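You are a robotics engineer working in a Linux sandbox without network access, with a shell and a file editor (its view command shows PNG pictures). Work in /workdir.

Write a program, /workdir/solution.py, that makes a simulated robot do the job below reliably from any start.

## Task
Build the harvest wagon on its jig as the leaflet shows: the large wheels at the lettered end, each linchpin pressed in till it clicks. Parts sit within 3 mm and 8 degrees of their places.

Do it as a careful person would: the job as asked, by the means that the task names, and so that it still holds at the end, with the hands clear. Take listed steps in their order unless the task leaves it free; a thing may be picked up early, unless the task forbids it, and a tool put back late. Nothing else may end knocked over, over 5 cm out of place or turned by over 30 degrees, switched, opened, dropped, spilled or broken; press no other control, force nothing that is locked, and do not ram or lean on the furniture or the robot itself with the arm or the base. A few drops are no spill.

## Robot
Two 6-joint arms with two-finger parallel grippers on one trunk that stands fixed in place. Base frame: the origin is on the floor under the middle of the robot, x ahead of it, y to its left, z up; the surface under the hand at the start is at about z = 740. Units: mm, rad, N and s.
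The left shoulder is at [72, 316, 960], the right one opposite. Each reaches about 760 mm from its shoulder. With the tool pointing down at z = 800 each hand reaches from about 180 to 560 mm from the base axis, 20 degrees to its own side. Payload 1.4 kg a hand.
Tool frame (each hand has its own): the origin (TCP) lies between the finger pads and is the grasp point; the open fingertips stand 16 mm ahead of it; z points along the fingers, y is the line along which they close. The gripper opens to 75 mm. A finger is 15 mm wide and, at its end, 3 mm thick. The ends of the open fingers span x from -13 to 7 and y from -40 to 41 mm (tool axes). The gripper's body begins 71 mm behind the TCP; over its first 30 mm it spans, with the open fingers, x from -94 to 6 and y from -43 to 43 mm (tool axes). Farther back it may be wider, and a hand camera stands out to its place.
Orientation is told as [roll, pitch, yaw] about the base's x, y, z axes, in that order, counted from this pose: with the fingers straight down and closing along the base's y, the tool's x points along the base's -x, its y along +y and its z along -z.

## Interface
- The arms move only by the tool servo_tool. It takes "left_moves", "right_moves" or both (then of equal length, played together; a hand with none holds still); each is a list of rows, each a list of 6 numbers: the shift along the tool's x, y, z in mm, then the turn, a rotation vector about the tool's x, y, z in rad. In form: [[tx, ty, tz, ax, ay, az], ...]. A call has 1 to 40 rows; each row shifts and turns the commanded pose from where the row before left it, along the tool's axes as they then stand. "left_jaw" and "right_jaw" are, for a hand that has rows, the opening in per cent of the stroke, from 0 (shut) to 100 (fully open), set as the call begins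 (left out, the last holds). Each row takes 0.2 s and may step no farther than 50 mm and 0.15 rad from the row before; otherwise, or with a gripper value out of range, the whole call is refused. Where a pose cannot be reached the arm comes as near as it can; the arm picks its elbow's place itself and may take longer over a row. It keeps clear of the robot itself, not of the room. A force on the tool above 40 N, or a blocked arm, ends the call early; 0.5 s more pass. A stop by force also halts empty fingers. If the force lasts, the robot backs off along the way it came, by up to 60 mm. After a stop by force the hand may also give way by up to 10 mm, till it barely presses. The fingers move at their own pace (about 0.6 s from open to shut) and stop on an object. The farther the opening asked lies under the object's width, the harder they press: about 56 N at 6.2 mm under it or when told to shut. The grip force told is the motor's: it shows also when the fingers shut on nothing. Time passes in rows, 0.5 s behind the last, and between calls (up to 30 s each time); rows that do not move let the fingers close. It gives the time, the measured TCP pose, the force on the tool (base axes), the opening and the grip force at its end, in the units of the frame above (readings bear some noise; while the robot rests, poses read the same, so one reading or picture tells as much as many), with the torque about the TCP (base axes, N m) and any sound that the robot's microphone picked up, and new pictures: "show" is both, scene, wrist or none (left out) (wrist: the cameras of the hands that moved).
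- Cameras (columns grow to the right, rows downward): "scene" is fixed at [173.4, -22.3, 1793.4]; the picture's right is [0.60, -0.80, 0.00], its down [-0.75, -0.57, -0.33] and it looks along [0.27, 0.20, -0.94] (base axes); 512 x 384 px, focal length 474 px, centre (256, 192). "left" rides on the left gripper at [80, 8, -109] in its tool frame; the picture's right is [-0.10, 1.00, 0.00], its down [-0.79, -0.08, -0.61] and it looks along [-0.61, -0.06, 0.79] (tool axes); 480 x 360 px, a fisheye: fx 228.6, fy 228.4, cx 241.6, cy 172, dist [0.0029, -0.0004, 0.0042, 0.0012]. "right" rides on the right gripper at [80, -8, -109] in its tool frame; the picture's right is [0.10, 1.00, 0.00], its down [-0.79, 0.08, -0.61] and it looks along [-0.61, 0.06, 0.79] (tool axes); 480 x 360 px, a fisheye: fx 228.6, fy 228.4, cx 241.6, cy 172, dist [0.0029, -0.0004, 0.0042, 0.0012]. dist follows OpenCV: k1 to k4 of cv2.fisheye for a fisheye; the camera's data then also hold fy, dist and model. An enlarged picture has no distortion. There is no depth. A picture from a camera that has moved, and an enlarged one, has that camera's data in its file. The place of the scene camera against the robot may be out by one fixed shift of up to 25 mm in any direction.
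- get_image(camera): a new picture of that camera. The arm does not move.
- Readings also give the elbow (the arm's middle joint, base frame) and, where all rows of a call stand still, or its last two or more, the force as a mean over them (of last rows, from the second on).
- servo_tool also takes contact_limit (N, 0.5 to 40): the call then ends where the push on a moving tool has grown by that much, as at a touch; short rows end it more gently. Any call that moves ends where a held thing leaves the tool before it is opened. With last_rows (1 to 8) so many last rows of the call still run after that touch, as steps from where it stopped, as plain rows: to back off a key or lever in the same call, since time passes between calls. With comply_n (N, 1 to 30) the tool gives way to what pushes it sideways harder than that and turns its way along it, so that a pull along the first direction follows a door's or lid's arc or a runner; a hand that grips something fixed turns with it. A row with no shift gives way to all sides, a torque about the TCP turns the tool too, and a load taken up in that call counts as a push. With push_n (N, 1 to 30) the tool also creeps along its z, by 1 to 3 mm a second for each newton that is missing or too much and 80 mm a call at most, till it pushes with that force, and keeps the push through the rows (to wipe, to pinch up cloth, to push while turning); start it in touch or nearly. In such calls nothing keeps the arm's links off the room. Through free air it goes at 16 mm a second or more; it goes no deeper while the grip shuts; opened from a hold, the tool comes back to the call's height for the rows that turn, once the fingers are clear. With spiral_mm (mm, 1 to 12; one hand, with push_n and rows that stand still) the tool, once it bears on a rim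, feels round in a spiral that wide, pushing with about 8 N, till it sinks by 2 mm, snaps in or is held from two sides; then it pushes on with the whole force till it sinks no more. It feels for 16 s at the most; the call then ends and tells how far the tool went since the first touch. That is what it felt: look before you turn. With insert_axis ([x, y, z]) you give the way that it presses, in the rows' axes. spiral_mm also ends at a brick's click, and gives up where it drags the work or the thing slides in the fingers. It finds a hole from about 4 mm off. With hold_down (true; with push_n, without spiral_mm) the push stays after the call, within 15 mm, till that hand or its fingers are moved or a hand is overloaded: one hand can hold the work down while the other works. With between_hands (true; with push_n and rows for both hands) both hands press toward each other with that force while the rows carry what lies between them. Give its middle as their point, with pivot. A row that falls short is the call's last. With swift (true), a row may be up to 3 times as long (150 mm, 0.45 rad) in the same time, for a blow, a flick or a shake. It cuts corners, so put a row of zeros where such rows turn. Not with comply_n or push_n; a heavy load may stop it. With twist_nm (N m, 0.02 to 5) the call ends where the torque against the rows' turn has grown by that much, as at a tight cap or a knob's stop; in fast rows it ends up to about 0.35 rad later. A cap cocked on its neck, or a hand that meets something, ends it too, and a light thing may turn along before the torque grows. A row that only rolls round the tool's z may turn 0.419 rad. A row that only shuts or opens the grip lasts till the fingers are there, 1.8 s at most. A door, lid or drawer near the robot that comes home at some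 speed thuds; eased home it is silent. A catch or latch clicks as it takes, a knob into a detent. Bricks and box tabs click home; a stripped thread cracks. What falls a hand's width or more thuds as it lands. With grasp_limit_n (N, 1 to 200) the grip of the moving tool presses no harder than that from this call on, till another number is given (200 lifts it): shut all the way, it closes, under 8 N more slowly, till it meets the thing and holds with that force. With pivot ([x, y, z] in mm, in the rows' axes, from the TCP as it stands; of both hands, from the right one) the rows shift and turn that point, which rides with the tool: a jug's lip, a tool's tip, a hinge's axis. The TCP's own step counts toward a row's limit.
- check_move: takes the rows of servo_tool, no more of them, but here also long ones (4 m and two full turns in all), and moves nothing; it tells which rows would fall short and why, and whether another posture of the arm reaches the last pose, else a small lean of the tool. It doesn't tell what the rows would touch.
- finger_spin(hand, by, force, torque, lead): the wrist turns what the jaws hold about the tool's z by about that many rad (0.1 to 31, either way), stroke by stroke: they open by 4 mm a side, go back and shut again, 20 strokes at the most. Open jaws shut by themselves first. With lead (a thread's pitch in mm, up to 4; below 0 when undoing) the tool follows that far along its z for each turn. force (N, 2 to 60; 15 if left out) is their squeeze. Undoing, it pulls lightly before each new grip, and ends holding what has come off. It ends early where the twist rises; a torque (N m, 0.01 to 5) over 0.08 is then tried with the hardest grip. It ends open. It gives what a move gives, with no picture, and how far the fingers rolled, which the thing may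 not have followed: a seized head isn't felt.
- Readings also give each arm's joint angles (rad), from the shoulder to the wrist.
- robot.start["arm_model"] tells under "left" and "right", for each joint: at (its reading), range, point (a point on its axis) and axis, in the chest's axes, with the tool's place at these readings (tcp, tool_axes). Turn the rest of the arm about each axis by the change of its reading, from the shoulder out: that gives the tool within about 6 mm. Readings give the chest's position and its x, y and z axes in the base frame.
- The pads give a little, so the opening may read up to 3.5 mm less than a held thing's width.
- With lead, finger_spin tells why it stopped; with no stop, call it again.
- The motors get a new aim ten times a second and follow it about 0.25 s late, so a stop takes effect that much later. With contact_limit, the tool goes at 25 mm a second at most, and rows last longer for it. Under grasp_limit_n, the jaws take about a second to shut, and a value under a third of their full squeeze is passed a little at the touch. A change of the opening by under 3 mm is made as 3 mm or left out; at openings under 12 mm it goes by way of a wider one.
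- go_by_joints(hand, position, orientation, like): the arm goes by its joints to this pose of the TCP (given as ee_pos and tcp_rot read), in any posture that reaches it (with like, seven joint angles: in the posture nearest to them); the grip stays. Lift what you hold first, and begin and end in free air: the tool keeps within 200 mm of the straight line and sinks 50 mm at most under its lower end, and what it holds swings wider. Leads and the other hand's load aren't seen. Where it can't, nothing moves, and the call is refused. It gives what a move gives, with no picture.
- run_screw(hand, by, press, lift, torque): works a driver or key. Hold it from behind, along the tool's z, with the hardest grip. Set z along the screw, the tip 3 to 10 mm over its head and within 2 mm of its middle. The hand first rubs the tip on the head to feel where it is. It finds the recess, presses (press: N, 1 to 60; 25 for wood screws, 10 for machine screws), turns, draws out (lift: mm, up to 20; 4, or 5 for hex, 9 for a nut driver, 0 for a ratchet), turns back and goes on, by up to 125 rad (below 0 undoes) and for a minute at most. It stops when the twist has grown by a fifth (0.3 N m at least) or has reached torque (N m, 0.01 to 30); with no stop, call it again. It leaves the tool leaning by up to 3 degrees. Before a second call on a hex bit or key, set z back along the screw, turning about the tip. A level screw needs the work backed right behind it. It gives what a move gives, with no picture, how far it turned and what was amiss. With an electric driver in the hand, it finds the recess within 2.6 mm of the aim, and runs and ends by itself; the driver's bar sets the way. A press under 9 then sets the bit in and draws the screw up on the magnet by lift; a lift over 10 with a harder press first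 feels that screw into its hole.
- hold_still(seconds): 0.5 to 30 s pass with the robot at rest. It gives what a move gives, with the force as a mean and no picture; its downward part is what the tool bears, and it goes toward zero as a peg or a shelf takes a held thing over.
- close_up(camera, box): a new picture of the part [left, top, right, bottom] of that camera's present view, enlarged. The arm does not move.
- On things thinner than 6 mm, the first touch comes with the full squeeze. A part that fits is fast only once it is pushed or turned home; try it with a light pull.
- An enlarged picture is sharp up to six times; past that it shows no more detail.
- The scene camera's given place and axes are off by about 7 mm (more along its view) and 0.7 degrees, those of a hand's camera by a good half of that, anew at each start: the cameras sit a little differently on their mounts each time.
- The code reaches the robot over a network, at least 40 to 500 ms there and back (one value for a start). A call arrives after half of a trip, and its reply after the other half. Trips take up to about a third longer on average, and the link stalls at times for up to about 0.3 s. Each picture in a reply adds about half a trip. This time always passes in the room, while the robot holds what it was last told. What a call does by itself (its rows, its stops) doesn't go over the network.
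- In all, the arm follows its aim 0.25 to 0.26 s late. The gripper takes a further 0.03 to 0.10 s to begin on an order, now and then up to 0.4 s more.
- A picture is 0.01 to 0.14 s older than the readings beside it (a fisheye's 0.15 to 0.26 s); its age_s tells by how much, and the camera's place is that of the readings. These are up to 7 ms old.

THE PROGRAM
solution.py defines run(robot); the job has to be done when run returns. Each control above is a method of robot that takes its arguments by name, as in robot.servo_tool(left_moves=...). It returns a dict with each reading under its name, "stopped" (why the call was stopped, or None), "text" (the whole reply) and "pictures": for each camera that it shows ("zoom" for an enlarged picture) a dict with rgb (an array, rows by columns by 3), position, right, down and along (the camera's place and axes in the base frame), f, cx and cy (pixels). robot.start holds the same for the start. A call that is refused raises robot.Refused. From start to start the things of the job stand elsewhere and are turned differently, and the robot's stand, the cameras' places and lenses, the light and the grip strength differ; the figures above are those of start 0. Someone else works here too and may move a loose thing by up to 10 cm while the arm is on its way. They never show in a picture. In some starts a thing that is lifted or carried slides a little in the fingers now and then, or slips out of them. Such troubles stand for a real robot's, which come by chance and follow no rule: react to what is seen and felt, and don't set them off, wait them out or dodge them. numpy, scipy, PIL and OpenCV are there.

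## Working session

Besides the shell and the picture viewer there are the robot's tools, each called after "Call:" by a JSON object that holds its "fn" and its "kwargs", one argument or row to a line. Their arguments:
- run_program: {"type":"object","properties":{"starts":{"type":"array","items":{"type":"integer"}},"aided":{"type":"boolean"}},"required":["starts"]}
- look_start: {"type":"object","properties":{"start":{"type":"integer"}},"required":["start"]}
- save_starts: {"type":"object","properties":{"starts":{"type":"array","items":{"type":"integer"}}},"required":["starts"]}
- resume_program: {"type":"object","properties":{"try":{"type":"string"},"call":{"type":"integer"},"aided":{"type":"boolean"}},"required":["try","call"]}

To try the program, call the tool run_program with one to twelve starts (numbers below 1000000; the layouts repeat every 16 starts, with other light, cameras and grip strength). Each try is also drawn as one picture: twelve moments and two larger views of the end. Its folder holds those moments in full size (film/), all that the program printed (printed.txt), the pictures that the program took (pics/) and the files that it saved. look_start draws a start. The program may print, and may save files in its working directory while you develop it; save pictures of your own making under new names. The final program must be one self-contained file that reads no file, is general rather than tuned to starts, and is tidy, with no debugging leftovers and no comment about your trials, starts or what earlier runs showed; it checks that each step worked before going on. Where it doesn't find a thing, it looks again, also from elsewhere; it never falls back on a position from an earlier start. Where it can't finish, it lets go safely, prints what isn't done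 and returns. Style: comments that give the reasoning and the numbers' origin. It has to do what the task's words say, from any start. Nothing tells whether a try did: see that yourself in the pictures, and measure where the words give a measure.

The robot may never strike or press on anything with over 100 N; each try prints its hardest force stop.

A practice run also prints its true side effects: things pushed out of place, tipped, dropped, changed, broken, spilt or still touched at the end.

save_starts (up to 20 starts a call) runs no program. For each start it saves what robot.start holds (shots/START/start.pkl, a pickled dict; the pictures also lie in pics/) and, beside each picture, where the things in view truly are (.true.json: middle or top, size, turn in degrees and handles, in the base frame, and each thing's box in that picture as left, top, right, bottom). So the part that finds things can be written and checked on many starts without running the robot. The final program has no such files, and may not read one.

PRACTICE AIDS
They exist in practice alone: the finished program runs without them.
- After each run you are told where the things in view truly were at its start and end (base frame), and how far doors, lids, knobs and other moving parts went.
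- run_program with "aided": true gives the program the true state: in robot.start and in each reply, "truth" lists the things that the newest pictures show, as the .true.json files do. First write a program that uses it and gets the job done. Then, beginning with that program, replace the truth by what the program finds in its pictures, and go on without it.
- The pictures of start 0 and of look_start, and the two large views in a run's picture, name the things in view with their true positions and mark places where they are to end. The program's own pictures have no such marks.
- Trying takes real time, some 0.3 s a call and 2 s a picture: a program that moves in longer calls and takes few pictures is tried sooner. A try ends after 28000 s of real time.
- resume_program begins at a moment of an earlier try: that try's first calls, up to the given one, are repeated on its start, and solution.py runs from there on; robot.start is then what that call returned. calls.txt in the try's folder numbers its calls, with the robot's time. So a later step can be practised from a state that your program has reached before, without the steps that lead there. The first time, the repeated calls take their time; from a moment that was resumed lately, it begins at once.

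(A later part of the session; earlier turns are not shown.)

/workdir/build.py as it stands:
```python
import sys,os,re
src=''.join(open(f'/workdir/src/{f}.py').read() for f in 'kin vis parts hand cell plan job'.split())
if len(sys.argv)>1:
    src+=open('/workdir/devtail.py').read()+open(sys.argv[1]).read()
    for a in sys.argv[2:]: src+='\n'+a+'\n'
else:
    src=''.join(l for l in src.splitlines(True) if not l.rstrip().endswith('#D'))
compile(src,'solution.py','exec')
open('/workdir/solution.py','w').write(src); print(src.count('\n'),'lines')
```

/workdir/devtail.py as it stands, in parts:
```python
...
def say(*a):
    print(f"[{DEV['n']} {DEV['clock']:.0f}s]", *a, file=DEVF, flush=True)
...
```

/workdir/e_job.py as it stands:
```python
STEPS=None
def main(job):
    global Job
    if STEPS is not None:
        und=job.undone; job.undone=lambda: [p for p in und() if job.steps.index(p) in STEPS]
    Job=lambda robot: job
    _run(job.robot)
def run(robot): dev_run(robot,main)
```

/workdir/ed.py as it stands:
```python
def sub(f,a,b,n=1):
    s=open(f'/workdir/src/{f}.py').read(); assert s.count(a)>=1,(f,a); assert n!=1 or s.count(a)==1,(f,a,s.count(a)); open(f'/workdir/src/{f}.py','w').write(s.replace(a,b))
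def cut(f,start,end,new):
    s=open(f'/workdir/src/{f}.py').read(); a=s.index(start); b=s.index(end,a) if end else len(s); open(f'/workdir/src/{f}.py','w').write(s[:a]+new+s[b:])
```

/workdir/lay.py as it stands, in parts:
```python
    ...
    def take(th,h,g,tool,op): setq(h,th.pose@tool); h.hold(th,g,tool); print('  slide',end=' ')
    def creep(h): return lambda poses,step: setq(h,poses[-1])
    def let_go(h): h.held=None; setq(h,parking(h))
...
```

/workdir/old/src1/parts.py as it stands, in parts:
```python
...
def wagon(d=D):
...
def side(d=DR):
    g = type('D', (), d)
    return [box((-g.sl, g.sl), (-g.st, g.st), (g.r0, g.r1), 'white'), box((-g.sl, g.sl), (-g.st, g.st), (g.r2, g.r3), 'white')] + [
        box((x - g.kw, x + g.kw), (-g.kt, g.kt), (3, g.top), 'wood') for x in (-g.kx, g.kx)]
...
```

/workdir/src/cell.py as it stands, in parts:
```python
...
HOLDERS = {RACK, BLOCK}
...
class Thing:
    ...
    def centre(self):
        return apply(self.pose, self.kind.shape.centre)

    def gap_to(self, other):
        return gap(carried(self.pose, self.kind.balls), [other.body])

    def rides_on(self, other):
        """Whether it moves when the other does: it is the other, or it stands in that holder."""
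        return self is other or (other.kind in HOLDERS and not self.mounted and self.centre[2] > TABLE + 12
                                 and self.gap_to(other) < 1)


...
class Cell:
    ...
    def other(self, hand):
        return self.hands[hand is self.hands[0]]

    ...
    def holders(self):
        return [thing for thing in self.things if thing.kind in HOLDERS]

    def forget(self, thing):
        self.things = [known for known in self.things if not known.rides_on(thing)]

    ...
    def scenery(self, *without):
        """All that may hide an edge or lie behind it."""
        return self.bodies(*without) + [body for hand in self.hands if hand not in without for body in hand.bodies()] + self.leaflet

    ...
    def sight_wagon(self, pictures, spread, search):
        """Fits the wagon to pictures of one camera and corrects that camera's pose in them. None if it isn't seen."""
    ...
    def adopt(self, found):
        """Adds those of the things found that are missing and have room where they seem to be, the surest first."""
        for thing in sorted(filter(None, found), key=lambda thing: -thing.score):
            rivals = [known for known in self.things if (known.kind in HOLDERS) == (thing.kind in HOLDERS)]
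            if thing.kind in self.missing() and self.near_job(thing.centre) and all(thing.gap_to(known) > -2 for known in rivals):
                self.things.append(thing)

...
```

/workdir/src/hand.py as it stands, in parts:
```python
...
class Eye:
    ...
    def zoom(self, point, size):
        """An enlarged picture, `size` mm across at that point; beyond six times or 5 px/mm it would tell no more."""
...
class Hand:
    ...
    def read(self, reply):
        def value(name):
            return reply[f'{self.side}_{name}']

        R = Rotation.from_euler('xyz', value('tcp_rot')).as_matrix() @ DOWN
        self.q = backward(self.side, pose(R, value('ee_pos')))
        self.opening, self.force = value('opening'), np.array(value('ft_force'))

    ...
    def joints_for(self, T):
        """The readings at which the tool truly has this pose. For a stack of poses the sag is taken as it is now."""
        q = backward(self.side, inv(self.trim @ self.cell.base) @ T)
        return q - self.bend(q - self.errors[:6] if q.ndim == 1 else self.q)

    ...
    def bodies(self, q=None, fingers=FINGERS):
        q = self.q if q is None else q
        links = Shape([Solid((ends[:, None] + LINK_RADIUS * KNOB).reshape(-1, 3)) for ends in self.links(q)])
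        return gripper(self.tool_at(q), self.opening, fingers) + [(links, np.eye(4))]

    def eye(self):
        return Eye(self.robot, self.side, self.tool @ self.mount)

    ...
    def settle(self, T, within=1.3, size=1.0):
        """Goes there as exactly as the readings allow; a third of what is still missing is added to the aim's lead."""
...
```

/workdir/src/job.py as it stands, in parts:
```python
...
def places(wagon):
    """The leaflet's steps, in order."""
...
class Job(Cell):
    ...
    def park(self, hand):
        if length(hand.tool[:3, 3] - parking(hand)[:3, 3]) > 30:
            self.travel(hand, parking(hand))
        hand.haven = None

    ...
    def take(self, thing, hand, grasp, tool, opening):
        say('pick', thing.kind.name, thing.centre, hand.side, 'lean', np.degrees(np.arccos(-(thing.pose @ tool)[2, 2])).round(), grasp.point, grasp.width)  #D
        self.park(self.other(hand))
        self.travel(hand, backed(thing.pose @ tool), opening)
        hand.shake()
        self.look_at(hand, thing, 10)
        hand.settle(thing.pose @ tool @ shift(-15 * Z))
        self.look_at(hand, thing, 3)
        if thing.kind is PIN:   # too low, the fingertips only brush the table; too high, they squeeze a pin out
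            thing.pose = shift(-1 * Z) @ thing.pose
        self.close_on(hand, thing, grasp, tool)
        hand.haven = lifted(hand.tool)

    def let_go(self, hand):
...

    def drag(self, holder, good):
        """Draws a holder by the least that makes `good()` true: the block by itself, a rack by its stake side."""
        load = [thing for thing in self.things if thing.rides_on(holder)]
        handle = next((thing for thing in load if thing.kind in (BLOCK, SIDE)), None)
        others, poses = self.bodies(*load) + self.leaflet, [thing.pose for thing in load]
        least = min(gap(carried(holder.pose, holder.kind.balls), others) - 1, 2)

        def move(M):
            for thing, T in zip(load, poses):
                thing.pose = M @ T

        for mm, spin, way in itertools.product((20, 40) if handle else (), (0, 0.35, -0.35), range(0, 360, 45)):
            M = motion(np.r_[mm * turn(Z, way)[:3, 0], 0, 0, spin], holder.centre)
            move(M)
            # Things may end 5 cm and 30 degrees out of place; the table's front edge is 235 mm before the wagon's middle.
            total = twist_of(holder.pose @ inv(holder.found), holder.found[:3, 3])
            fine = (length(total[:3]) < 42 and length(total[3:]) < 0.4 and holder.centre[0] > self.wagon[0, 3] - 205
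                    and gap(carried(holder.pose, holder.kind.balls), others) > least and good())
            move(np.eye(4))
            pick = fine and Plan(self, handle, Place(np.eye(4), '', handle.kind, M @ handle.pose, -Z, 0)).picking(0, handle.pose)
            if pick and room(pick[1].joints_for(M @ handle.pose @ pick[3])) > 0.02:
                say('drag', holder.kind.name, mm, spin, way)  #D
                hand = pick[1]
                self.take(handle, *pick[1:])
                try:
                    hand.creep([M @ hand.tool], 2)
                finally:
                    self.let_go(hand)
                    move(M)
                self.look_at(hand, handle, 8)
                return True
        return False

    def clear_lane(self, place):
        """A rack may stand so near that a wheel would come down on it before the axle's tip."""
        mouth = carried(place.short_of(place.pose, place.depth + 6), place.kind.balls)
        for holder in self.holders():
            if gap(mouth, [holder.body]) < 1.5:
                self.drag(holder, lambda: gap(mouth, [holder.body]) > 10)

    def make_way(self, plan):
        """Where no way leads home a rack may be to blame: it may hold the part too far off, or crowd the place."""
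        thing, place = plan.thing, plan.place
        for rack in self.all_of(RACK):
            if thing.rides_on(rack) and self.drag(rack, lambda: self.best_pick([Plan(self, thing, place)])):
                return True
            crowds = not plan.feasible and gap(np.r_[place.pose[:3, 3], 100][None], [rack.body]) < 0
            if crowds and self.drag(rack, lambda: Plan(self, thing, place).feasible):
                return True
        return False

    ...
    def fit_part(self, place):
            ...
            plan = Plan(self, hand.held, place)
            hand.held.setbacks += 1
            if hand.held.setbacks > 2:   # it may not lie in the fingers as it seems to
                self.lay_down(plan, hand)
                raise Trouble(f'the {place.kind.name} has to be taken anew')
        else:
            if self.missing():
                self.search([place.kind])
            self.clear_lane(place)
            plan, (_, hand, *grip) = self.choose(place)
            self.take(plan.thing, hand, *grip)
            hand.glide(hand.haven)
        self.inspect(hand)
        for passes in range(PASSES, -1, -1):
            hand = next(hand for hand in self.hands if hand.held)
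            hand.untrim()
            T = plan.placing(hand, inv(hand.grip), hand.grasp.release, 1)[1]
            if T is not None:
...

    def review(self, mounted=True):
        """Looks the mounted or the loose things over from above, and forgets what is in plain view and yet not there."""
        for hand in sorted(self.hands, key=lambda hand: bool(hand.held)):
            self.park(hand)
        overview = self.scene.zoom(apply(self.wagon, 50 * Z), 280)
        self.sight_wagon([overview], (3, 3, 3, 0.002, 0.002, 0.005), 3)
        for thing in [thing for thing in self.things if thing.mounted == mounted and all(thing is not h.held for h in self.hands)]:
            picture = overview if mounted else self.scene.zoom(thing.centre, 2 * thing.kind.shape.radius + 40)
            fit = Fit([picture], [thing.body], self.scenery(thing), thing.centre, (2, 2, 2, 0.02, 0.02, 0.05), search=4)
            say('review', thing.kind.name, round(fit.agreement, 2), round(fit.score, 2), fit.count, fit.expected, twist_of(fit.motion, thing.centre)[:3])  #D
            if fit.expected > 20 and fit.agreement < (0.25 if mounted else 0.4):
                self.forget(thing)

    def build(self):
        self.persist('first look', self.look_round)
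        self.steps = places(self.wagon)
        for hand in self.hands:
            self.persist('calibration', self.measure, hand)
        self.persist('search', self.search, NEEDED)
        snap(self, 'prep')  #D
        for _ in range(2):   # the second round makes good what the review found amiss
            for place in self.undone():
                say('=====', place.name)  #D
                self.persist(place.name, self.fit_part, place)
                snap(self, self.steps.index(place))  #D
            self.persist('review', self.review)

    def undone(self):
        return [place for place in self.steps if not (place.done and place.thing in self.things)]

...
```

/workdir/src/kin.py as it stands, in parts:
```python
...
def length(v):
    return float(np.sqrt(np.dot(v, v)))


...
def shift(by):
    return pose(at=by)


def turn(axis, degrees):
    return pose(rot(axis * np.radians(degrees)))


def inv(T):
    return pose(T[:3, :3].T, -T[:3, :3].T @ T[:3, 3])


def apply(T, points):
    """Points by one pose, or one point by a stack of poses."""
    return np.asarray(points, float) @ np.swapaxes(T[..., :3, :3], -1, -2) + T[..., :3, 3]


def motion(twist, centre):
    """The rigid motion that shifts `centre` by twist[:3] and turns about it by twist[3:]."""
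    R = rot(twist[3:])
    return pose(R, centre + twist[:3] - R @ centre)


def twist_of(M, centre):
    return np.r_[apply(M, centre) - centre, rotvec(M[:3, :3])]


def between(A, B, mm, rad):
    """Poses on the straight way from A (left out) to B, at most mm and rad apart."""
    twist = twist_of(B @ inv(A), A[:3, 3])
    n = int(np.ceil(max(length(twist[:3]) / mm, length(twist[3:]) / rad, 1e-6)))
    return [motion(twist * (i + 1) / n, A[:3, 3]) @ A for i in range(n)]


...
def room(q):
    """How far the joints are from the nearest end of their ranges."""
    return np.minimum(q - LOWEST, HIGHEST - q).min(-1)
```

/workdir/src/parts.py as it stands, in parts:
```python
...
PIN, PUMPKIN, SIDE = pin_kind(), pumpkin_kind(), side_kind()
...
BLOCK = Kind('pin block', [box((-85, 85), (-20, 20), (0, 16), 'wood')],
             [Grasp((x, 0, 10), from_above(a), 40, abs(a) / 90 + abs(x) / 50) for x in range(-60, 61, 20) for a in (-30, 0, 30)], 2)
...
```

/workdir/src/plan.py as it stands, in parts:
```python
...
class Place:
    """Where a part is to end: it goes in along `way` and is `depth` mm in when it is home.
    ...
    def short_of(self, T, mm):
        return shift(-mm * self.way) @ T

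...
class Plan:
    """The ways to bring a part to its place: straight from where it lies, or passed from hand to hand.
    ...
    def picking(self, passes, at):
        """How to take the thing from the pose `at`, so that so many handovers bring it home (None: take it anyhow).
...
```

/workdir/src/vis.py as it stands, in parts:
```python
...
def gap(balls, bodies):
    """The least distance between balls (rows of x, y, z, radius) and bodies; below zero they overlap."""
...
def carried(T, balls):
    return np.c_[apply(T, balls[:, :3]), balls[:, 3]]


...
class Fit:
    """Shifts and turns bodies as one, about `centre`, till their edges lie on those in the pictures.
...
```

```bash
cd /workdir; export OMP_NUM_THREADS=1; python3 - <<'E'
from ed import *
sub('cell',"""    def rides_on(self, other):""","""    def overlaps(self, other):
        near = min(self.kind.shape.radius, other.kind.shape.radius) / 3
        return length(self.centre - other.centre) < near or self.gap_to(other) < -2

    def astray(self):
        \"\"\"How far it is from where it was found, as a share of the 5 cm or the 30 degrees that are allowed.\"\"\"
        twist = twist_of(self.pose @ inv(self.found), self.found[:3, 3])
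        return max(length(twist[:3]) / 50, length(twist[3:]) / np.radians(30))

    def rides_on(self, other):""")
sub('cell',"all(thing.gap_to(known) > -2 for known in rivals)","not any(map(thing.overlaps, rivals))")
cut('job',"    def drag(self, holder, good):","    def make_way(self, plan):",'''    def drag(self, holder, good):
        """Draws a holder by the least that makes `good()` true: the block by itself, a rack by its stake side.

        Till the stake sides are due it may go farther than it may stay, since it can be put back.
        """
        load = [thing for thing in self.things if thing.rides_on(holder)]
        handle = next((thing for thing in load if thing.kind in (BLOCK, SIDE)), None)
        if handle is None or holder.setbacks > 5:
            return False
        others, poses, start = self.bodies(*load) + self.leaflet, [thing.pose for thing in load], holder.pose
        least = min(gap(carried(start, holder.kind.balls), others) - 1, 2)
        leeway = 0.8 if self.undone()[0].kind is SIDE else 2.2

        def move(M):
            for thing, T in zip(load, poses):
                thing.pose = M @ T

        draws = [motion(np.r_[mm * turn(Z, way)[:3, 0], 0, 0, spin], holder.centre)
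                 for mm, spin, way in itertools.product((20, 40, 80), (0, 0.35, -0.35), range(0, 360, 45))]
        for M in [holder.found @ inv(start)] * bool(holder.astray() > 0.3) + draws:
            move(M)
            # The table's front edge is 235 mm before the wagon's middle.
            fine = (holder.astray() < leeway and holder.centre[0] > self.wagon[0, 3] - 205
                    and all(gap(carried(T, holder.kind.balls), others) > least for T in between(start, holder.pose, 20, 0.2))
                    and good())
            move(np.eye(4))
            pick = fine and Plan(self, handle, Place(np.eye(4), '', handle.kind, M @ handle.pose, -Z, 0)).picking(0, handle.pose)
            if pick and room(pick[1].joints_for(M @ handle.pose @ pick[3])) > 0.02:
                say('drag', holder.kind.name, twist_of(M, holder.centre))  #D
                hand = pick[1]
                holder.setbacks += 1
                self.take(handle, *pick[1:])
                try:
                    hand.creep([M @ hand.tool], 2)
                finally:
                    self.let_go(hand)
                    move(M)
                self.review(mounted=False)   # a stake side has some 10 mm of play in its rack
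                return True
        return False

    def clear_lane(self, place):
        """A rack may stand so near that a wheel would come down on it before the axle's tip."""
        mouth = carried(place.short_of(place.pose, place.depth + 6), place.kind.balls)
        for holder in self.holders():
            while gap(mouth, [holder.body]) < 1.5 and self.drag(holder, lambda: gap(mouth, [holder.body]) > 10):
                pass

    def put_back(self):
        for holder in self.holders():
            while holder.astray() > 0.8 and self.drag(holder, lambda: holder.astray() < 0.6):
                pass

''')
sub('job',"""            self.clear_lane(place)
""","""            if place.kind is SIDE:
                self.put_back()
            self.clear_lane(place)
""")
sub('job',"""        if thing.kind is PIN:   # too low, the fingertips only brush the table; too high, they squeeze a pin out
            thing.pose = shift(-1 * Z) @ thing.pose
""","""        if thing.kind is PIN:
            # Too high, the fingers squeeze a pin out. Too low, they only brush the table, if they come straight down.
            thing.pose = shift(-1 * Z) @ thing.pose
            hand.settle(shift(6 * Z) @ thing.pose @ tool, 1.3, 0.6)
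""")
cut('job',"    def review(self, mounted=True):","    def build(self):",'''    def review(self, mounted=True):
        """Looks the mounted or the loose things over from above, and forgets what is in plain view and yet not there.

        A loose thing that has been pushed a little is followed, with all that stands in it.
        """
        for hand in sorted(self.hands, key=lambda hand: bool(hand.held)):
            self.park(hand)
        overview = self.scene.zoom(apply(self.wagon, 50 * Z), 280)
        self.sight_wagon([overview], (3, 3, 3, 0.002, 0.002, 0.005), 3)
        for thing in sorted(self.things, key=lambda thing: thing.kind not in HOLDERS):
            if thing.mounted != mounted or thing not in self.things or any(thing is hand.held for hand in self.hands):
                continue
            search = 25 if thing.kind in HOLDERS else 4
            picture = overview if mounted else self.scene.zoom(thing.centre, 2 * (thing.kind.shape.radius + search) + 30)
            fit = Fit([picture], [thing.body], self.scenery(thing), thing.centre, (search, search, 1, 0.01, 0.01, 0.1),
                      search=search, rounds=(8, 5, 3, 1.5))
            say('review', thing.kind.name, round(fit.agreement, 2), round(fit.score, 2), fit.count, fit.expected, twist_of(fit.motion, thing.centre))  #D
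            if fit.expected > 20 and fit.agreement < (0.25 if mounted else 0.4):
                self.forget(thing)
            elif fit.count > 20 and fit.agreement > 0.6 and not mounted:
                for rider in [known for known in self.things if known.rides_on(thing)]:
                    rider.pose = fit.motion @ rider.pose

''')
E
python3 build.py e_job.py; cat t3.py lay.py | head -150
```

```text
2164 lines
from lay import *
for n in map(int,sys.argv[1:]):
    t0=time.time(); print(n,rehearse(layout(n),eval(os.environ.get('ONLY','None'))),round(time.time()-t0),flush=True)
from dev import *
if not os.path.exists('/workdir/v/preps.pkl'):
    pickle.dump({s%16:[d for t,d in runlog(23 if s in (17,18,19,23,29,30,31) else 24,s)['snaps'] if t=='prep'][0] for s in range(16,32)},open('/workdir/v/preps.pkl','wb'))
PREPS=pickle.load(open('/workdir/v/preps.pkl','rb'))
def layout(n):
    c=restore({'snaps':[('prep',PREPS[n%16])]},-1,n)
    for h in c.hands: setq(h,parking(h)); h.opening=75
    return c
def setq(h,T): h.q=h.joints_for(T); h.carry()
def bname(c,b):
    for t in c.things:
        if t.kind.shape is b[0] and np.allclose(t.pose,b[1]): return t.kind.name
    if b[0] is WAGON: return 'wagon'
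    if b[0] is TRUNK: return 'cabinet'
    if c.leaflet and b[0] is c.leaflet[0][0]: return 'leaflet'
    return 'room' if len(b[0])==4 and b[0].radius>900 else 'arm'
def why(c,space,poses,opening):
    way=poses[:1]
    for T in poses[1:]: way+=between(way[-1],T,14,.2)
    h=space.hand; nf=2*len(FINGER_BALLS[1])
    for n,T in enumerate(way):
        q=h.joints_for(T)
        if room(q)<=.02: return f'joint{np.argmin(np.minimum(q-LOWEST,HIGHEST-q))+1}@{min(n,1)}'
        B=h.balls(q,opening)
        for b in space.bodies+space.other:
            for nm,part in (('finger',B[:nf]),('palm',B[nf:-11]),('link',B[-11:])):
                if gap(part,[b])<=2:
                    k=[i for i,s in enumerate(b[0]) if gap(part,[(Shape([s]),b[1])])<=2]
                    return f'{nm}-{bname(c,b)}{k[:1]}@{min(n,1)}'
    return None
_layout=layout
def layout(n):
    """the perceived layout with its known faults mended"""
    c=_layout(n); n%=16; w=c.wagon[:3,3]
    if n in (2,4,6,11,13):
        rack=max(c.all_of(RACK),key=lambda t:t.centre[1]); big=max(c.all_of(LARGE),key=lambda t:t.centre[1]); sm=max(c.all_of(SMALL),key=lambda t:t.centre[1])
        sm.pose=min((rack.pose@turn(Z,y)@rack_places(m)[SMALL] for y in (0,180) for m in (1,-1) if length((rack.pose@turn(Z,y)@rack_places(m)[LARGE])[:3,3]-big.centre)<15),key=lambda T:0)
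    for k,bad,(x,y,yaw) in ((8,(388,263),(410-530,290-270,90)),(9,(596,-137),(366-480,261-70,-129))):
        if n==k: min(c.all_of(PIN),key=lambda t:length(apply(inv(c.base),t.centre)[:2]-bad)).pose=c.wagon@shift((x,y,5.5))@turn(Z,yaw)@turn(Y,90)@shift(-1*Z)
    if n<8:
        c.things=[t for t in c.things if t.kind not in (PIN,BLOCK)]+[Thing({'linchpin':PIN,'pin block':BLOCK}[k],c.wagon@P) for k,P in pickle.load(open('/workdir/v/pins.pkl','rb'))[n]]
    def take(th,h,g,tool,op): setq(h,th.pose@tool); h.hold(th,g,tool); print('  slide',end=' ')
    def creep(h): return lambda poses,step: setq(h,poses[-1])
    def let_go(h): h.held=None; setq(h,parking(h))
    c.take,c.let_go,c.look_at=take,let_go,lambda *a:None
    for h in c.hands: h.creep=creep(h)
    if n==11: c.leaflet=[(Shape([Solid([(w[0]+x+.35*z,w[1]+y,740+z) for x in (250,470) for y in (-240,260) for z in (0,300)])]),np.eye(4))]
    return c
def lean_of(T): return round(np.degrees(np.arccos(np.clip(-T[2,2],-1,1))))
def rehearse(c,only=None):
    out=[]
    for k,pl in enumerate(places(c.wagon)):
        free=[t for t in c.all_of(pl.kind) if not t.mounted]; th=min(free,key=lambda t:length(t.centre-pl.pose[:3,3]))
        s=''.join(w[0] for w in pl.name.split())+':'; t0=time.time()
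        try:
          for rep in range(2 if only is None or k in only else 0):
            c.clear_lane(pl)
            P,(_,h,g,tool,op)=c.choose(pl); th=P.thing; T=th.pose@tool; setq(h,T); h.opening=g.width; h.hold(th,g,tool); s+=f'{h.side[0].upper()}{lean_of(T)}w{g.width:.0f}'+'n'*(op<g.opening)
            for left in range(PASSES,-1,-1):
                T=P.placing(h,inv(h.grip),h.grasp.release,1)[1]
                if T is not None: break
                m=next(filter(None,(P.meeting(h,h.grasp,h.grip,n) for n in range(1,left+1))),None)
                if not m: break
                G,g,tool=m; setq(h,G); o=c.other(h); setq(o,th.pose@tool); o.opening=g.width; o.hold(th,g,tool); h.held=None; s+=f'>({lean_of(G)},{lean_of(o.tool)})'; setq(h,parking(h)); h=o
            if T is not None:
                s+=f'={lean_of(T)}'+(f'{h.side[0]}h{lean_of(P.at_place[h][0])}' if pl.counter else h.side[0]); break
            setq(h,P.resting(h)); h.held=None; s+=f' DOWN{(th.centre-c.wagon[:3,3]).round()} '; setq(h,parking(h))
        except Trouble as e: s+='FAIL '+str(e)[:30]
        for h in c.hands: h.held=None; setq(h,parking(h))
        th.pose=pl.pose; th.mounted=True; t=time.time()-t0
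        if only is None or k in only: out.append(s+(f'[{t:.0f}s]' if t>15 else ''))
    return ' '.join(out)
```

```bash
cd /workdir; export OMP_NUM_THREADS=1; python3 - <<'E'
s=open('lay.py').read()
s=s.replace("c.take,c.let_go,c.look_at=take,let_go,lambda *a:None","c.take,c.let_go,c.look_at,c.review=take,let_go,lambda *a:None,lambda **a:None; c.steps=places(c.wagon)")
s=s.replace("enumerate(places(c.wagon))","enumerate(c.steps)").replace("            c.clear_lane(pl)\n","            if pl.kind is SIDE: c.put_back()\n            c.clear_lane(pl)\n").replace("th.pose=pl.pose; th.mounted=True;","th.pose=pl.pose; th.mounted=True; pl.thing=th; pl.done=True;")
open('lay.py','w').write(s)
E
(timeout 2400 python3 t3.py 14 > v/o14.txt 2>&1 &) ; sleep 100; cat v/o14.txt
```

```text
(no output)
```

Call:
{"fn": "run_program", "kwargs": {
  "starts": [80,81,83,85,91,93]
}}

```text
start 80: the program ran to its end; ended at 1181 s after 508 calls; force stops 0; side effects: none; picture: runs/035_start80/film.png
truly, at the start (base frame, mm): large wheel middle [469.0, 406.0, 775.0], turned 160.0 degrees; small wheel middle [572.0, 368.0, 769.0], turned -20.0 degrees; stake side middle [544.0, 442.0, 769.0], turned -110.0 degrees; large wheel middle [410.0, 33.0, 775.0], turned 178.0 degrees; small wheel middle [520.0, 30.0, 769.0], turned -2.0 degrees; stake side middle [466.0, -28.0, 769.0], turned -92.0 degrees; wagon pumpkin middle [507.0, -170.0, 766.0], turned -131.0 degrees; linchpin middle [299.0, 202.0, 757.0], turned -98.0 degrees; linchpin middle [436.0, 300.0, 745.0], turned -118.0 degrees; linchpin middle [351.0, 225.0, 745.0], turned -82.0 degrees; linchpin middle [321.0, 61.0, 745.0], turned 103.0 degrees; brown kit box inner wall middle [430.0, -318.0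, 741.0], turned to 0.0 degrees (shut 90.0, open 0.0); brown kit box wall top middle [430.0, -345.0, 741.0], turned to -0.0 degrees (shut 90.0, open 0.0); brown kit box front wall middle [430.0, -373.0, 741.0], turned to -0.0 degrees (shut 90.0, open 0.0); brown kit box right front ear middle [319.0, -371.0, 741.0], turned to -0.0 degrees (shut 90.0, open 0.0); brown kit box left front ear middle [541.0, -371.0, 741.0], turned to -0.0 degrees (shut 90.0, open 0.0)
truly, at the end (base frame, mm): large wheel middle [417.0, 228.0, 775.0], turned 0.0 degrees; small wheel middle [541.0, 229.0, 769.0], turned 0.0 degrees; stake side middle [480.0, 207.0, 821.0], turned -90.0 degrees; large wheel middle [418.0, 111.0, 775.0], turned 0.0 degrees; small wheel middle [542.0, 111.0, 770.0], turned -180.0 degrees; stake side middle [480.0, 133.0, 821.0], turned -90.0 degrees; wagon pumpkin middle [480.0, 171.0, 834.0], turned -81.0 degrees; linchpin middle [417.0, 247.0, 782.0], turned -67.0 degrees; linchpin middle [541.0, 247.0, 776.0], turned 122.0 degrees; linchpin middle [418.0, 94.0, 782.0], turned -144.0 degrees; linchpin middle [542.0, 94.0, 776.0], turned -95.0 degrees; brown kit box right front ear middle [319.0, -371.0, 741.0], turned to -0.0 degrees (shut 90.0, open 0.0); brown kit box inner wall middle [430.0, -318.0, 741.0], turned to 0.0 degrees (shut 90.0, open 0.0); brown kit box wall top middle [430.0, -345.0, 741.0], turned to -0.0 degrees (shut 90.0, open 0.0); brown kit box front wall middle [430.0, -373.0, 741.0], turned to -0.0 degrees (shut 90.0, open 0.0); brown kit box right side middle [319.0, -478.0, 741.0], turned to 0.0 degrees (shut 90.0, open 0.0)
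truly, parts that move: brown kit box inner wall turns from 90 (shut) to 0 (open) degrees: 0 at the start, 0 to 0 on the way, 0 at the end; brown kit box wall top turns from 90 (shut) to 0 (open) degrees: -0 at the start, -0 to -0 on the way, -0 at the end; brown kit box front wall turns from 90 (shut) to 0 (open) degrees: -0 at the start, -0 to -0 on the way, -0 at the end; brown kit box right front ear turns from 90 (shut) to 0 (open) degrees: -0 at the start, -0 to -0 on the way, -0 at the end; brown kit box left front ear turns from 90 (shut) to 0 (open) degrees: -0 at the start, -0 to -0 on the way, -0 at the end; brown kit box right side turns from 90 (shut) to 0 (open) degrees: 0 at the start, 0 to 0 on the way, 0 at the end
The wagon is built.

start 81: the program ran to its end; ended at 1004 s after 476 calls; force stops 0; side effects: none; picture: runs/035_start81/film.png
truly, at the start (base frame, mm): large wheel middle [509.0, 396.0, 775.0], turned -168.0 degrees; small wheel middle [617.0, 419.0, 769.0], turned 12.0 degrees; stake side middle [554.0, 467.0, 769.0], turned -78.0 degrees; large wheel middle [397.0, 85.0, 775.0], turned 163.0 degrees; small wheel middle [502.0, 54.0, 769.0], turned -16.0 degrees; stake side middle [435.0, 11.0, 769.0], turned -106.0 degrees; wagon pumpkin middle [612.0, 35.0, 766.0], turned -165.0 degrees; linchpin middle [256.0, 232.0, 745.0], turned 99.0 degrees; linchpin middle [403.0, 333.0, 745.0], turned 27.0 degrees; linchpin middle [283.0, 154.0, 745.0], turned 54.0 degrees; linchpin middle [290.0, 35.0, 745.0], turned 9.0 degrees; brown kit box wall top middle [430.0, -295.0, 741.0], turned to -0.0 degrees (shut 90.0, open 0.0); brown kit box front wall middle [430.0, -323.0, 741.0], turned to -0.0 degrees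 (shut 90.0, open 0.0); brown kit box inner wall middle [430.0, -268.0, 741.0], turned to 0.0 degrees (shut 90.0, open 0.0); brown kit box right front ear middle [319.0, -321.0, 741.0], turned to -0.0 degrees (shut 90.0, open 0.0); brown kit box middle [430.0, -428.0, 741.0], turned 180.0 degrees
truly, at the end (base frame, mm): large wheel middle [417.0, 280.0, 775.0], turned 0.0 degrees; stake side middle [479.0, 257.0, 821.0], turned -90.0 degrees; large wheel middle [417.0, 163.0, 775.0], turned 0.0 degrees; small wheel middle [541.0, 162.0, 769.0], turned 0.0 degrees; stake side middle [480.0, 183.0, 821.0], turned -90.0 degrees; wagon pumpkin middle [479.0, 221.0, 834.0], turned 179.0 degrees; linchpin middle [541.0, 297.0, 776.0], turned 126.0 degrees; linchpin middle [417.0, 297.0, 782.0], turned 157.0 degrees; linchpin middle [417.0, 144.0, 782.0], turned 174.0 degrees; linchpin middle [541.0, 144.0, 775.0], turned 147.0 degrees; brown kit box right front ear middle [319.0, -321.0, 741.0], turned to -0.0 degrees (shut 90.0, open 0.0); brown kit box wall top middle [430.0, -295.0, 741.0], turned to -0.0 degrees (shut 90.0, open 0.0); brown kit box inner wall middle [430.0, -268.0, 741.0], turned to 0.0 degrees (shut 90.0, open 0.0); brown kit box right side middle [319.0, -428.0, 741.0], turned to 0.0 degrees (shut 90.0, open 0.0); brown kit box front wall middle [430.0, -323.0, 741.0], turned to -0.0 degrees (shut 90.0, open 0.0); brown kit box middle [430.0, -428.0, 741.0], turned 180.0 degrees
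truly, parts that move: brown kit box wall top turns from 90 (shut) to 0 (open) degrees: -0 at the start, -0 to -0 on the way, -0 at the end; brown kit box front wall turns from 90 (shut) to 0 (open) degrees: -0 at the start, -0 to -0 on the way, -0 at the end; brown kit box inner wall turns from 90 (shut) to 0 (open) degrees: 0 at the start, 0 to 0 on the way, 0 at the end; brown kit box right front ear turns from 90 (shut) to 0 (open) degrees: -0 at the start, -0 to -0 on the way, -0 at the end; brown kit box right side turns from 90 (shut) to 0 (open) degrees: 0 at the start, 0 to 0 on the way, 0 at the end; brown kit box left front ear turns from 90 (shut) to 0 (open) degrees: -0 at the start, -0 to -0 on the way, -0 at the end
The wagon is built.

start 83: the program ran to its end; ended at 1421 s after 524 calls; force stops 0; side effects: none; picture: runs/035_start83/film.png
truly, at the start (base frame, mm): large wheel middle [442.0, 363.0, 775.0], turned -158.0 degrees; small wheel middle [544.0, 405.0, 769.0], turned 22.0 degrees; stake side middle [473.0, 441.0, 769.0], turned -68.0 degrees; large wheel middle [320.0, 20.0, 775.0], turned -171.0 degrees; small wheel middle [428.0, 37.0, 769.0], turned 9.0 degrees; stake side middle [386.0, -30.0, 769.0], turned -81.0 degrees; wagon pumpkin middle [548.0, 27.0, 766.0], turned 101.0 degrees; linchpin middle [282.0, 336.0, 745.0], turned -8.0 degrees; linchpin middle [342.0, 338.0, 745.0], turned 178.0 degrees; linchpin middle [320.0, 148.0, 757.0], turned -90.0 degrees; linchpin middle [347.0, 105.0, 745.0], turned -17.0 degrees; brown kit box inner wall middle [430.0, -318.0, 741.0], turned to 0.0 degrees (shut 90.0, open 0.0); brown kit box wall top middle [430.0, -345.0, 741.0], turned to -0.0 degrees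 (shut 90.0, open 0.0); brown kit box front wall middle [430.0, -373.0, 741.0], turned to -0.0 degrees (shut 90.0, open 0.0); brown kit box right front ear middle [319.0, -371.0, 741.0], turned to -0.0 degrees (shut 90.0, open 0.0); brown kit box left front ear middle [541.0, -371.0, 741.0], turned to -0.0 degrees (shut 90.0, open 0.0)
truly, at the end (base frame, mm): large wheel middle [417.0, 229.0, 775.0], turned 0.0 degrees; small wheel middle [541.0, 228.0, 769.0], turned 0.0 degrees; stake side middle [479.0, 207.0, 821.0], turned -90.0 degrees; large wheel middle [417.0, 112.0, 775.0], turned 180.0 degrees; small wheel middle [541.0, 112.0, 769.0], turned 0.0 degrees; stake side middle [479.0, 133.0, 821.0], turned -90.0 degrees; wagon pumpkin middle [479.0, 170.0, 834.0], turned 112.0 degrees; linchpin middle [417.0, 94.0, 782.0], turned -150.0 degrees; linchpin middle [541.0, 247.0, 776.0], turned 73.0 degrees; linchpin middle [417.0, 247.0, 782.0], turned -82.0 degrees; linchpin middle [541.0, 94.0, 776.0], turned -163.0 degrees; brown kit box right front ear middle [319.0, -371.0, 741.0], turned to -0.0 degrees (shut 90.0, open 0.0); brown kit box inner wall middle [430.0, -318.0, 741.0], turned to 0.0 degrees (shut 90.0, open 0.0); brown kit box wall top middle [430.0, -345.0, 741.0], turned to -0.0 degrees (shut 90.0, open 0.0); brown kit box front wall middle [430.0, -373.0, 741.0], turned to -0.0 degrees (shut 90.0, open 0.0); brown kit box right side middle [319.0, -478.0, 741.0], turned to 0.0 degrees (shut 90.0, open 0.0)
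truly, parts that move: brown kit box inner wall turns from 90 (shut) to 0 (open) degrees: 0 at the start, 0 to 0 on the way, 0 at the end; brown kit box wall top turns from 90 (shut) to 0 (open) degrees: -0 at the start, -0 to -0 on the way, -0 at the end; brown kit box front wall turns from 90 (shut) to 0 (open) degrees: -0 at the start, -0 to -0 on the way, -0 at the end; brown kit box right front ear turns from 90 (shut) to 0 (open) degrees: -0 at the start, -0 to -0 on the way, -0 at the end; brown kit box left front ear turns from 90 (shut) to 0 (open) degrees: -0 at the start, -0 to -0 on the way, -0 at the end; brown kit box right side turns from 90 (shut) to 0 (open) degrees: 0 at the start, 0 to 0 on the way, 0 at the end
The wagon is built.

start 85: the program ran to its end; ended at 1119 s after 534 calls; force stops 0; side effects: none; picture: runs/035_start85/film.png
truly, at the start (base frame, mm): large wheel middle [359.0, 349.0, 775.0], turned 178.0 degrees; small wheel middle [469.0, 345.0, 769.0], turned -3.0 degrees; stake side middle [419.0, 407.0, 769.0], turned -92.0 degrees; large wheel middle [467.0, 16.0, 775.0], turned -173.0 degrees; small wheel middle [576.0, 30.0, 769.0], turned 7.0 degrees; stake side middle [532.0, -36.0, 769.0], turned -83.0 degrees; wagon pumpkin middle [728.0, 72.0, 766.0], turned 176.0 degrees; linchpin middle [321.0, 200.0, 745.0], turned 77.0 degrees; linchpin middle [447.0, 291.0, 745.0], turned -178.0 degrees; linchpin middle [305.0, 151.0, 745.0], turned 103.0 degrees; linchpin middle [387.0, 15.0, 745.0], turned 13.0 degrees; brown kit box right front ear middle [369.0, -371.0, 741.0], turned to -0.0 degrees (shut 90.0, open 0.0); brown kit box inner wall middle [480.0, -318.0, 741.0], turned to 0.0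 degrees (shut 90.0, open 0.0); brown kit box wall top middle [480.0, -345.0, 741.0], turned to -0.0 degrees (shut 90.0, open 0.0); brown kit box front wall middle [480.0, -373.0, 741.0], turned to -0.0 degrees (shut 90.0, open 0.0); brown kit box right side middle [369.0, -478.0, 741.0], turned to 0.0 degrees (shut 90.0, open 0.0)
truly, at the end (base frame, mm): large wheel middle [466.0, 229.0, 775.0], turned 0.0 degrees; small wheel middle [590.0, 229.0, 769.0], turned 0.0 degrees; stake side middle [528.0, 207.0, 821.0], turned -89.0 degrees; large wheel middle [467.0, 112.0, 775.0], turned -180.0 degrees; small wheel middle [591.0, 112.0, 769.0], turned -180.0 degrees; stake side middle [529.0, 133.0, 821.0], turned -89.0 degrees; wagon pumpkin middle [528.0, 171.0, 834.0], turned 180.0 degrees; linchpin middle [590.0, 247.0, 776.0], turned 105.0 degrees; linchpin middle [591.0, 94.0, 776.0], turned -155.0 degrees; linchpin middle [466.0, 246.0, 782.0], turned 126.0 degrees; linchpin middle [467.0, 93.0, 782.0], turned 115.0 degrees; brown kit box right front ear middle [369.0, -371.0, 741.0], turned to -0.0 degrees (shut 90.0, open 0.0); wheel rack middle [418.0, 376.0, 748.0], turned -92.0 degrees; brown kit box right side middle [369.0, -478.0, 741.0], turned to 0.0 degrees (shut 90.0, open 0.0); brown kit box inner wall middle [480.0, -318.0, 741.0], turned to 0.0 degrees (shut 90.0, open 0.0); brown kit box wall top middle [480.0, -345.0, 741.0], turned to -0.0 degrees (shut 90.0, open 0.0)
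truly, parts that move: brown kit box right front ear turns from 90 (shut) to 0 (open) degrees: -0 at the start, -0 to -0 on the way, -0 at the end; brown kit box inner wall turns from 90 (shut) to 0 (open) degrees: 0 at the start, 0 to 0 on the way, 0 at the end; brown kit box wall top turns from 90 (shut) to 0 (open) degrees: -0 at the start, -0 to -0 on the way, -0 at the end; brown kit box front wall turns from 90 (shut) to 0 (open) degrees: -0 at the start, -0 to -0 on the way, -0 at the end; brown kit box right side turns from 90 (shut) to 0 (open) degrees: 0 at the start, 0 to 0 on the way, 0 at the end
The wagon is built.

start 91: the program ran to its end; ended at 1168 s after 500 calls; force stops 0; side effects: none; picture: runs/035_start91/film.png
truly, at the start (base frame, mm): large wheel middle [376.0, 319.0, 775.0], turned -171.0 degrees; small wheel middle [485.0, 335.0, 769.0], turned 8.0 degrees; stake side middle [425.0, 387.0, 769.0], turned -82.0 degrees; large wheel middle [454.0, -6.0, 775.0], turned 160.0 degrees; small wheel middle [558.0, -44.0, 769.0], turned -20.0 degrees; stake side middle [488.0, -82.0, 769.0], turned -110.0 degrees; wagon pumpkin middle [695.0, 20.0, 766.0], turned 164.0 degrees; linchpin middle [334.0, 199.0, 745.0], turned 43.0 degrees; linchpin middle [381.0, 237.0, 757.0], turned -89.0 degrees; linchpin middle [382.0, 149.0, 757.0], turned -89.0 degrees; linchpin middle [321.0, 53.0, 745.0], turned 56.0 degrees; brown kit box right front ear middle [369.0, -371.0, 741.0], turned to -0.0 degrees (shut 90.0, open 0.0); brown kit box inner wall middle [480.0, -318.0, 741.0], turned to 0.0 degrees (shut 90.0, open 0.0); brown kit box wall top middle [480.0, -345.0, 741.0], turned to -0.0 degrees (shut 90.0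, open 0.0); brown kit box front wall middle [480.0, -373.0, 741.0], turned to -0.0 degrees (shut 90.0, open 0.0); brown kit box right side middle [369.0, -478.0, 741.0], turned to 0.0 degrees (shut 90.0, open 0.0)
truly, at the end (base frame, mm): large wheel middle [466.0, 228.0, 775.0], turned 0.0 degrees; small wheel middle [590.0, 230.0, 769.0], turned 0.0 degrees; stake side middle [528.0, 207.0, 821.0], turned -90.0 degrees; large wheel middle [466.0, 112.0, 775.0], turned 0.0 degrees; small wheel middle [590.0, 113.0, 769.0], turned 0.0 degrees; stake side middle [528.0, 134.0, 821.0], turned -90.0 degrees; wagon pumpkin middle [528.0, 171.0, 834.0], turned -172.0 degrees; linchpin middle [590.0, 247.0, 776.0], turned 104.0 degrees; linchpin middle [466.0, 247.0, 782.0], turned -11.0 degrees; linchpin middle [466.0, 94.0, 782.0], turned -56.0 degrees; linchpin middle [590.0, 94.0, 776.0], turned 156.0 degrees; brown kit box right front ear middle [369.0, -371.0, 741.0], turned to -0.0 degrees (shut 90.0, open 0.0); brown kit box inner wall middle [480.0, -318.0, 741.0], turned to 0.0 degrees (shut 90.0, open 0.0); brown kit box wall top middle [480.0, -345.0, 741.0], turned to -0.0 degrees (shut 90.0, open 0.0); brown kit box front wall middle [480.0, -373.0, 741.0], turned to -0.0 degrees (shut 90.0, open 0.0); wheel rack middle [429.0, 357.0, 748.0], turned -82.0 degrees
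truly, parts that move: brown kit box right front ear turns from 90 (shut) to 0 (open) degrees: -0 at the start, -0 to -0 on the way, -0 at the end; brown kit box inner wall turns from 90 (shut) to 0 (open) degrees: 0 at the start, 0 to 0 on the way, 0 at the end; brown kit box wall top turns from 90 (shut) to 0 (open) degrees: -0 at the start, -0 to -0 on the way, -0 at the end; brown kit box front wall turns from 90 (shut) to 0 (open) degrees: -0 at the start, -0 to -0 on the way, -0 at the end; brown kit box right side turns from 90 (shut) to 0 (open) degrees: 0 at the start, 0 to 0 on the way, 0 at the end
front right linchpin: the right arm finds no free way
pumpkin: the fingers missed the pumpkin
The wagon is built.

start 93: the program ran to its end; ended at 1524 s after 584 calls; force stops 0; side effects: none; picture: runs/035_start93/film.png
truly, at the start (base frame, mm): large wheel middle [432.0, 192.0, 775.0], turned -179.0 degrees; small wheel middle [542.0, 195.0, 769.0], turned 1.0 degrees; stake side middle [489.0, 254.0, 769.0], turned -89.0 degrees; large wheel middle [301.0, -115.0, 775.0], turned -159.0 degrees; small wheel middle [404.0, -76.0, 769.0], turned 21.0 degrees; stake side middle [377.0, -150.0, 769.0], turned -69.0 degrees; wagon pumpkin middle [631.0, -167.0, 766.0], turned 178.0 degrees; linchpin middle [229.0, 79.0, 745.0], turned -67.0 degrees; linchpin middle [240.0, 283.0, 745.0], turned 131.0 degrees; linchpin middle [225.0, 27.0, 745.0], turned -72.0 degrees; linchpin middle [298.0, 55.0, 757.0], turned -85.0 degrees; brown kit box right front ear middle [269.0, -471.0, 741.0], turned to -0.0 degrees (shut 90.0, open 0.0); brown kit box inner wall middle [380.0, -418.0, 741.0], turned to 0.0 degrees (shut 90.0, open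 0.0); brown kit box wall top middle [380.0, -445.0, 741.0], turned to -0.0 degrees (shut 90.0, open 0.0); brown kit box front wall middle [380.0, -473.0, 741.0], turned to -0.0 degrees (shut 90.0, open 0.0); brown kit box right side middle [269.0, -578.0, 741.0], turned to 0.0 degrees (shut 90.0, open 0.0)
truly, at the end (base frame, mm): large wheel middle [368.0, 129.0, 775.0], turned 180.0 degrees; small wheel middle [492.0, 129.0, 769.0], turned 180.0 degrees; stake side middle [430.0, 107.0, 821.0], turned -90.0 degrees; large wheel middle [368.0, 12.0, 775.0], turned 180.0 degrees; small wheel middle [492.0, 11.0, 769.0], turned 0.0 degrees; stake side middle [431.0, 33.0, 821.0], turned -90.0 degrees; wagon pumpkin middle [430.0, 71.0, 834.0], turned -134.0 degrees; linchpin middle [492.0, -6.0, 776.0], turned -150.0 degrees; linchpin middle [492.0, 147.0, 776.0], turned 29.0 degrees; linchpin middle [368.0, -6.0, 782.0], turned 45.0 degrees; linchpin middle [368.0, 147.0, 782.0], turned 112.0 degrees; brown kit box inner wall middle [380.0, -418.0, 741.0], turned to 0.0 degrees (shut 90.0, open 0.0); brown kit box wall top middle [380.0, -445.0, 741.0], turned to -0.0 degrees (shut 90.0, open 0.0); brown kit box right front ear middle [269.0, -471.0, 741.0], turned to -0.0 degrees (shut 90.0, open 0.0); brown kit box front wall middle [380.0, -473.0, 741.0], turned to -0.0 degrees (shut 90.0, open 0.0); brown kit box left front ear middle [490.0, -471.0, 741.0], turned to -0.0 degrees (shut 90.0, open 0.0)
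truly, parts that move: brown kit box right front ear turns from 90 (shut) to 0 (open) degrees: -0 at the start, -0 to -0 on the way, -0 at the end; brown kit box inner wall turns from 90 (shut) to 0 (open) degrees: 0 at the start, 0 to 0 on the way, 0 at the end; brown kit box wall top turns from 90 (shut) to 0 (open) degrees: -0 at the start, -0 to -0 on the way, -0 at the end; brown kit box front wall turns from 90 (shut) to 0 (open) degrees: -0 at the start, -0 to -0 on the way, -0 at the end; brown kit box right side turns from 90 (shut) to 0 (open) degrees: 0 at the start, 0 to 0 on the way, 0 at the end; brown kit box left front ear turns from 90 (shut) to 0 (open) degrees: -0 at the start, -0 to -0 on the way, -0 at the end
pumpkin: the fingers missed the pumpkin
The wagon is built.
```

```bash
cd /workdir; export OMP_NUM_THREADS=1; mkdir -p old/v4; cp -r src old/v4/; cat v/o14.txt; for s in 91 93; do grep -B12 -A0 "TROUBLE" runs/035_start$s/dev.txt | sed 's/  */ /g; s/\[ /[/g; s/ \]/]/g' | cut -c1-150; grep "pick pumpkin" runs/035_start$s/dev.txt; done; tail -qn1 runs/035_*/dev.txt; grep -h "drag\|lay down\|search" runs/035_*/dev.txt | cut -c1-120
```

```text
drag rack [-56.57 -56.57   0.     0.     0.     0.  ]
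  slide drag pin block [-14.14  14.14   0.     0.     0.     0.  ]
  slide drag rack [56.57 56.57  0.    0.    0.    0.  ]
  slide 14 rlw:L0w56=0l rrw:R33w56=37r rll:L45w11=45lh54 rrl:L17w3>(45,68)=52rh21[93s] flw:L8w44=23l frw:L60w9>(62,76)=60r[60s] fll:L38w11=52lh34 frl:FAIL no linchpin can be found and r p:L24w52=24l lss:L20w9=20l rss:L50w9=50l 185
[315 750s] settle [0.73 -0.24 -0.95] lead [-2.3 2.2 -1.4 -3.3 -1.6 -2.2]
[316 750s] fit PIN look_at pics [316] agree 0.95 n 77/83 move [-0.23 -0.21 0.42] [-0.08 0.06 -0.2] sd [0.29 0.33 1.04]
[317 753s] settle [0.69 -0.81 1.76] lead [-2.7 3.9 -1. -3.8 -2. -2.2]
[318 756s] settle [-0.47 0.29 -0.37] lead [-2.8 4. -1.9 -3.1 -2. -2.5]
[319 758s] settle [-0.07 0.04 -0.44] lead [-3. 3.7 -2.1 -2.7 -2.4 -3.6]
[319 758s] at [0. 0.08 0.44 -0. -0. -0.]
[320 760s] opening 1.8 3.2
[322 762s] fit PIN check_grip pics [322] agree 1.00 n 52/52 move [0.29 0.33 0.76] [-1. 0.63 0.11] sd [0.36 0.42 1.22]
[322 762s] grip [1.07 -0.04 12.23] [0.03 1.18 -0.1]
[322 762s] hand over [389.88 5. 888.66] leans [np.float64(30.0), np.float64(54.0)] [0. 0. 11.] 11
[325 770s] fit PIN check_grip pics [325] agree 0.96 n 47/49 move [-0.07 0.08 0.14] [-0.01 0.04 -0.07] sd [0.51 0.72 1.02]
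[325 770s] grip [1.13 -0.07 12.07] [0.06 1.24 -0.07]
[325 770s] TROUBLE front right linchpin the right arm finds no free way
--
[385 905s] miss [-0.86 -0.87 0.] short 0.18 tilt [-0.52 0.85 0.01]
[390 914s] fit PIN look_at pics [390] agree 0.90 n 47/54 move [-0.25 -0.12 -0.76] [0.09 0.03 -0.78] sd [1.37 1.17 0.63]
[390 914s] ===== pumpkin
[390 914s] pick pumpkin [685.89 -0.9 766.51] left lean 49.0 [0. 0. 21.5] 52.5
[394 930s] fit PUMPKIN look_at pics [394] agree 0.91 n 90/103 move [-1.59 2.04 -1.36] [0.09 -0.4 1.24] sd [0.56 0.11 0.35]
[395 935s] settle [0.39 1.03 0.72] lead [-1.3 3.7 -5.1 0.7 1. -1.4]
[396 940s] settle [0.49 0.06 0.3] lead [-1.2 3.2 -3.7 -0. 0.8 -1.5]
[397 940s] fit PUMPKIN look_at pics [397] agree 0.87 n 66/76 move [1.06 0.67 -0.13] [-0.17 -0.36 0.82] sd [0.74 0.12 0.38]
[398 943s] settle [-0.77 1.02 -0.94] lead [-1.2 5.2 -8.9 3.1 -0. -0.7]
[399 946s] settle [0.16 -0.33 0.1] lead [-1.2 4.4 -7. 2. 0.3 -0.4]
[399 946s] at [-0.11 -0.34 0.11 0. 0. 0.]
[400 947s] opening 48.2 52.5
[400 947s] TROUBLE pumpkin the fingers missed the pumpkin
[390 914s] pick pumpkin [685.89  -0.9  766.51] left lean 49.0 [ 0.   0.  21.5] 52.5
[411 960s] pick pumpkin [687.19   1.8  765.14] left lean 48.0 [ 0.  0. 20.] 52.5
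[452 1201s] grip [1.64 0.03 12.37] [-0.02 0.07 -0.01]
[452 1201s] miss [0.27 -1.18 0.] short 0.48 tilt [0.04 0.19 -0.13]
[457 1211s] fit PIN look_at pics [457] agree 0.87 n 33/38 move [-0.07 -1.03 -1.02] [0.05 -0.02 -0.15] sd [0.76 2.48 1.81]
[457 1211s] ===== pumpkin
[457 1211s] pick pumpkin [611.19 -157.1 766.65] right lean 23.0 [0. 0. 20.] 52.5
[461 1227s] fit PUMPKIN look_at pics [461] agree 0.91 n 225/253 move [-1.94 -2.67 -2.63] [0.18 -0.23 0.01] sd [0.28 0.09 0.21]
[462 1233s] settle [-0.99 -0.07 -1.44] lead [-1. 1.3 -6.2 4. 1.7 -2.1]
[463 1238s] settle [-1.6 -0.21 -2.82] lead [-1. 2.4 -12.1 7.9 2. -2.7]
[464 1238s] fit PUMPKIN look_at pics [464] agree 0.96 n 229/240 move [0.38 -0.27 0.22] [-0.05 -0.06 0.16] sd [0.25 0.09 0.16]
[465 1242s] settle [-0.35 -0.21 0.1] lead [-1. 4.1 -15.4 9.8 1.5 -2.7]
[465 1242s] at [0.32 -0.12 -0.25 0. -0. 0.]
[466 1244s] opening 47.3 52.5
[466 1244s] TROUBLE pumpkin the fingers missed the pumpkin
[457 1211s] pick pumpkin [ 611.19 -157.1   766.65] right lean 23.0 [ 0.  0. 20.] 52.5
[477 1255s] pick pumpkin [ 610.06 -157.67  764.47] right lean 23.0 [ 0.  0. 20.] 52.5
[508 1179s] real 1365 cpu 98 pictures 230
[476 1003s] real 1133 cpu 87 pictures 212
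[524 1419s] real 1660 cpu 114 pictures 235
[534 1119s] real 1351 cpu 103 pictures 244
[500 1167s] real 1326 cpu 98 pictures 227
[584 1522s] real 1664 cpu 139 pictures 264
[350 956s] drag pin block [-20.   0.   0.   0.   0.   0.]
[212 551s] drag rack [28.28 28.28  0.    0.    0.    0.  ]
```

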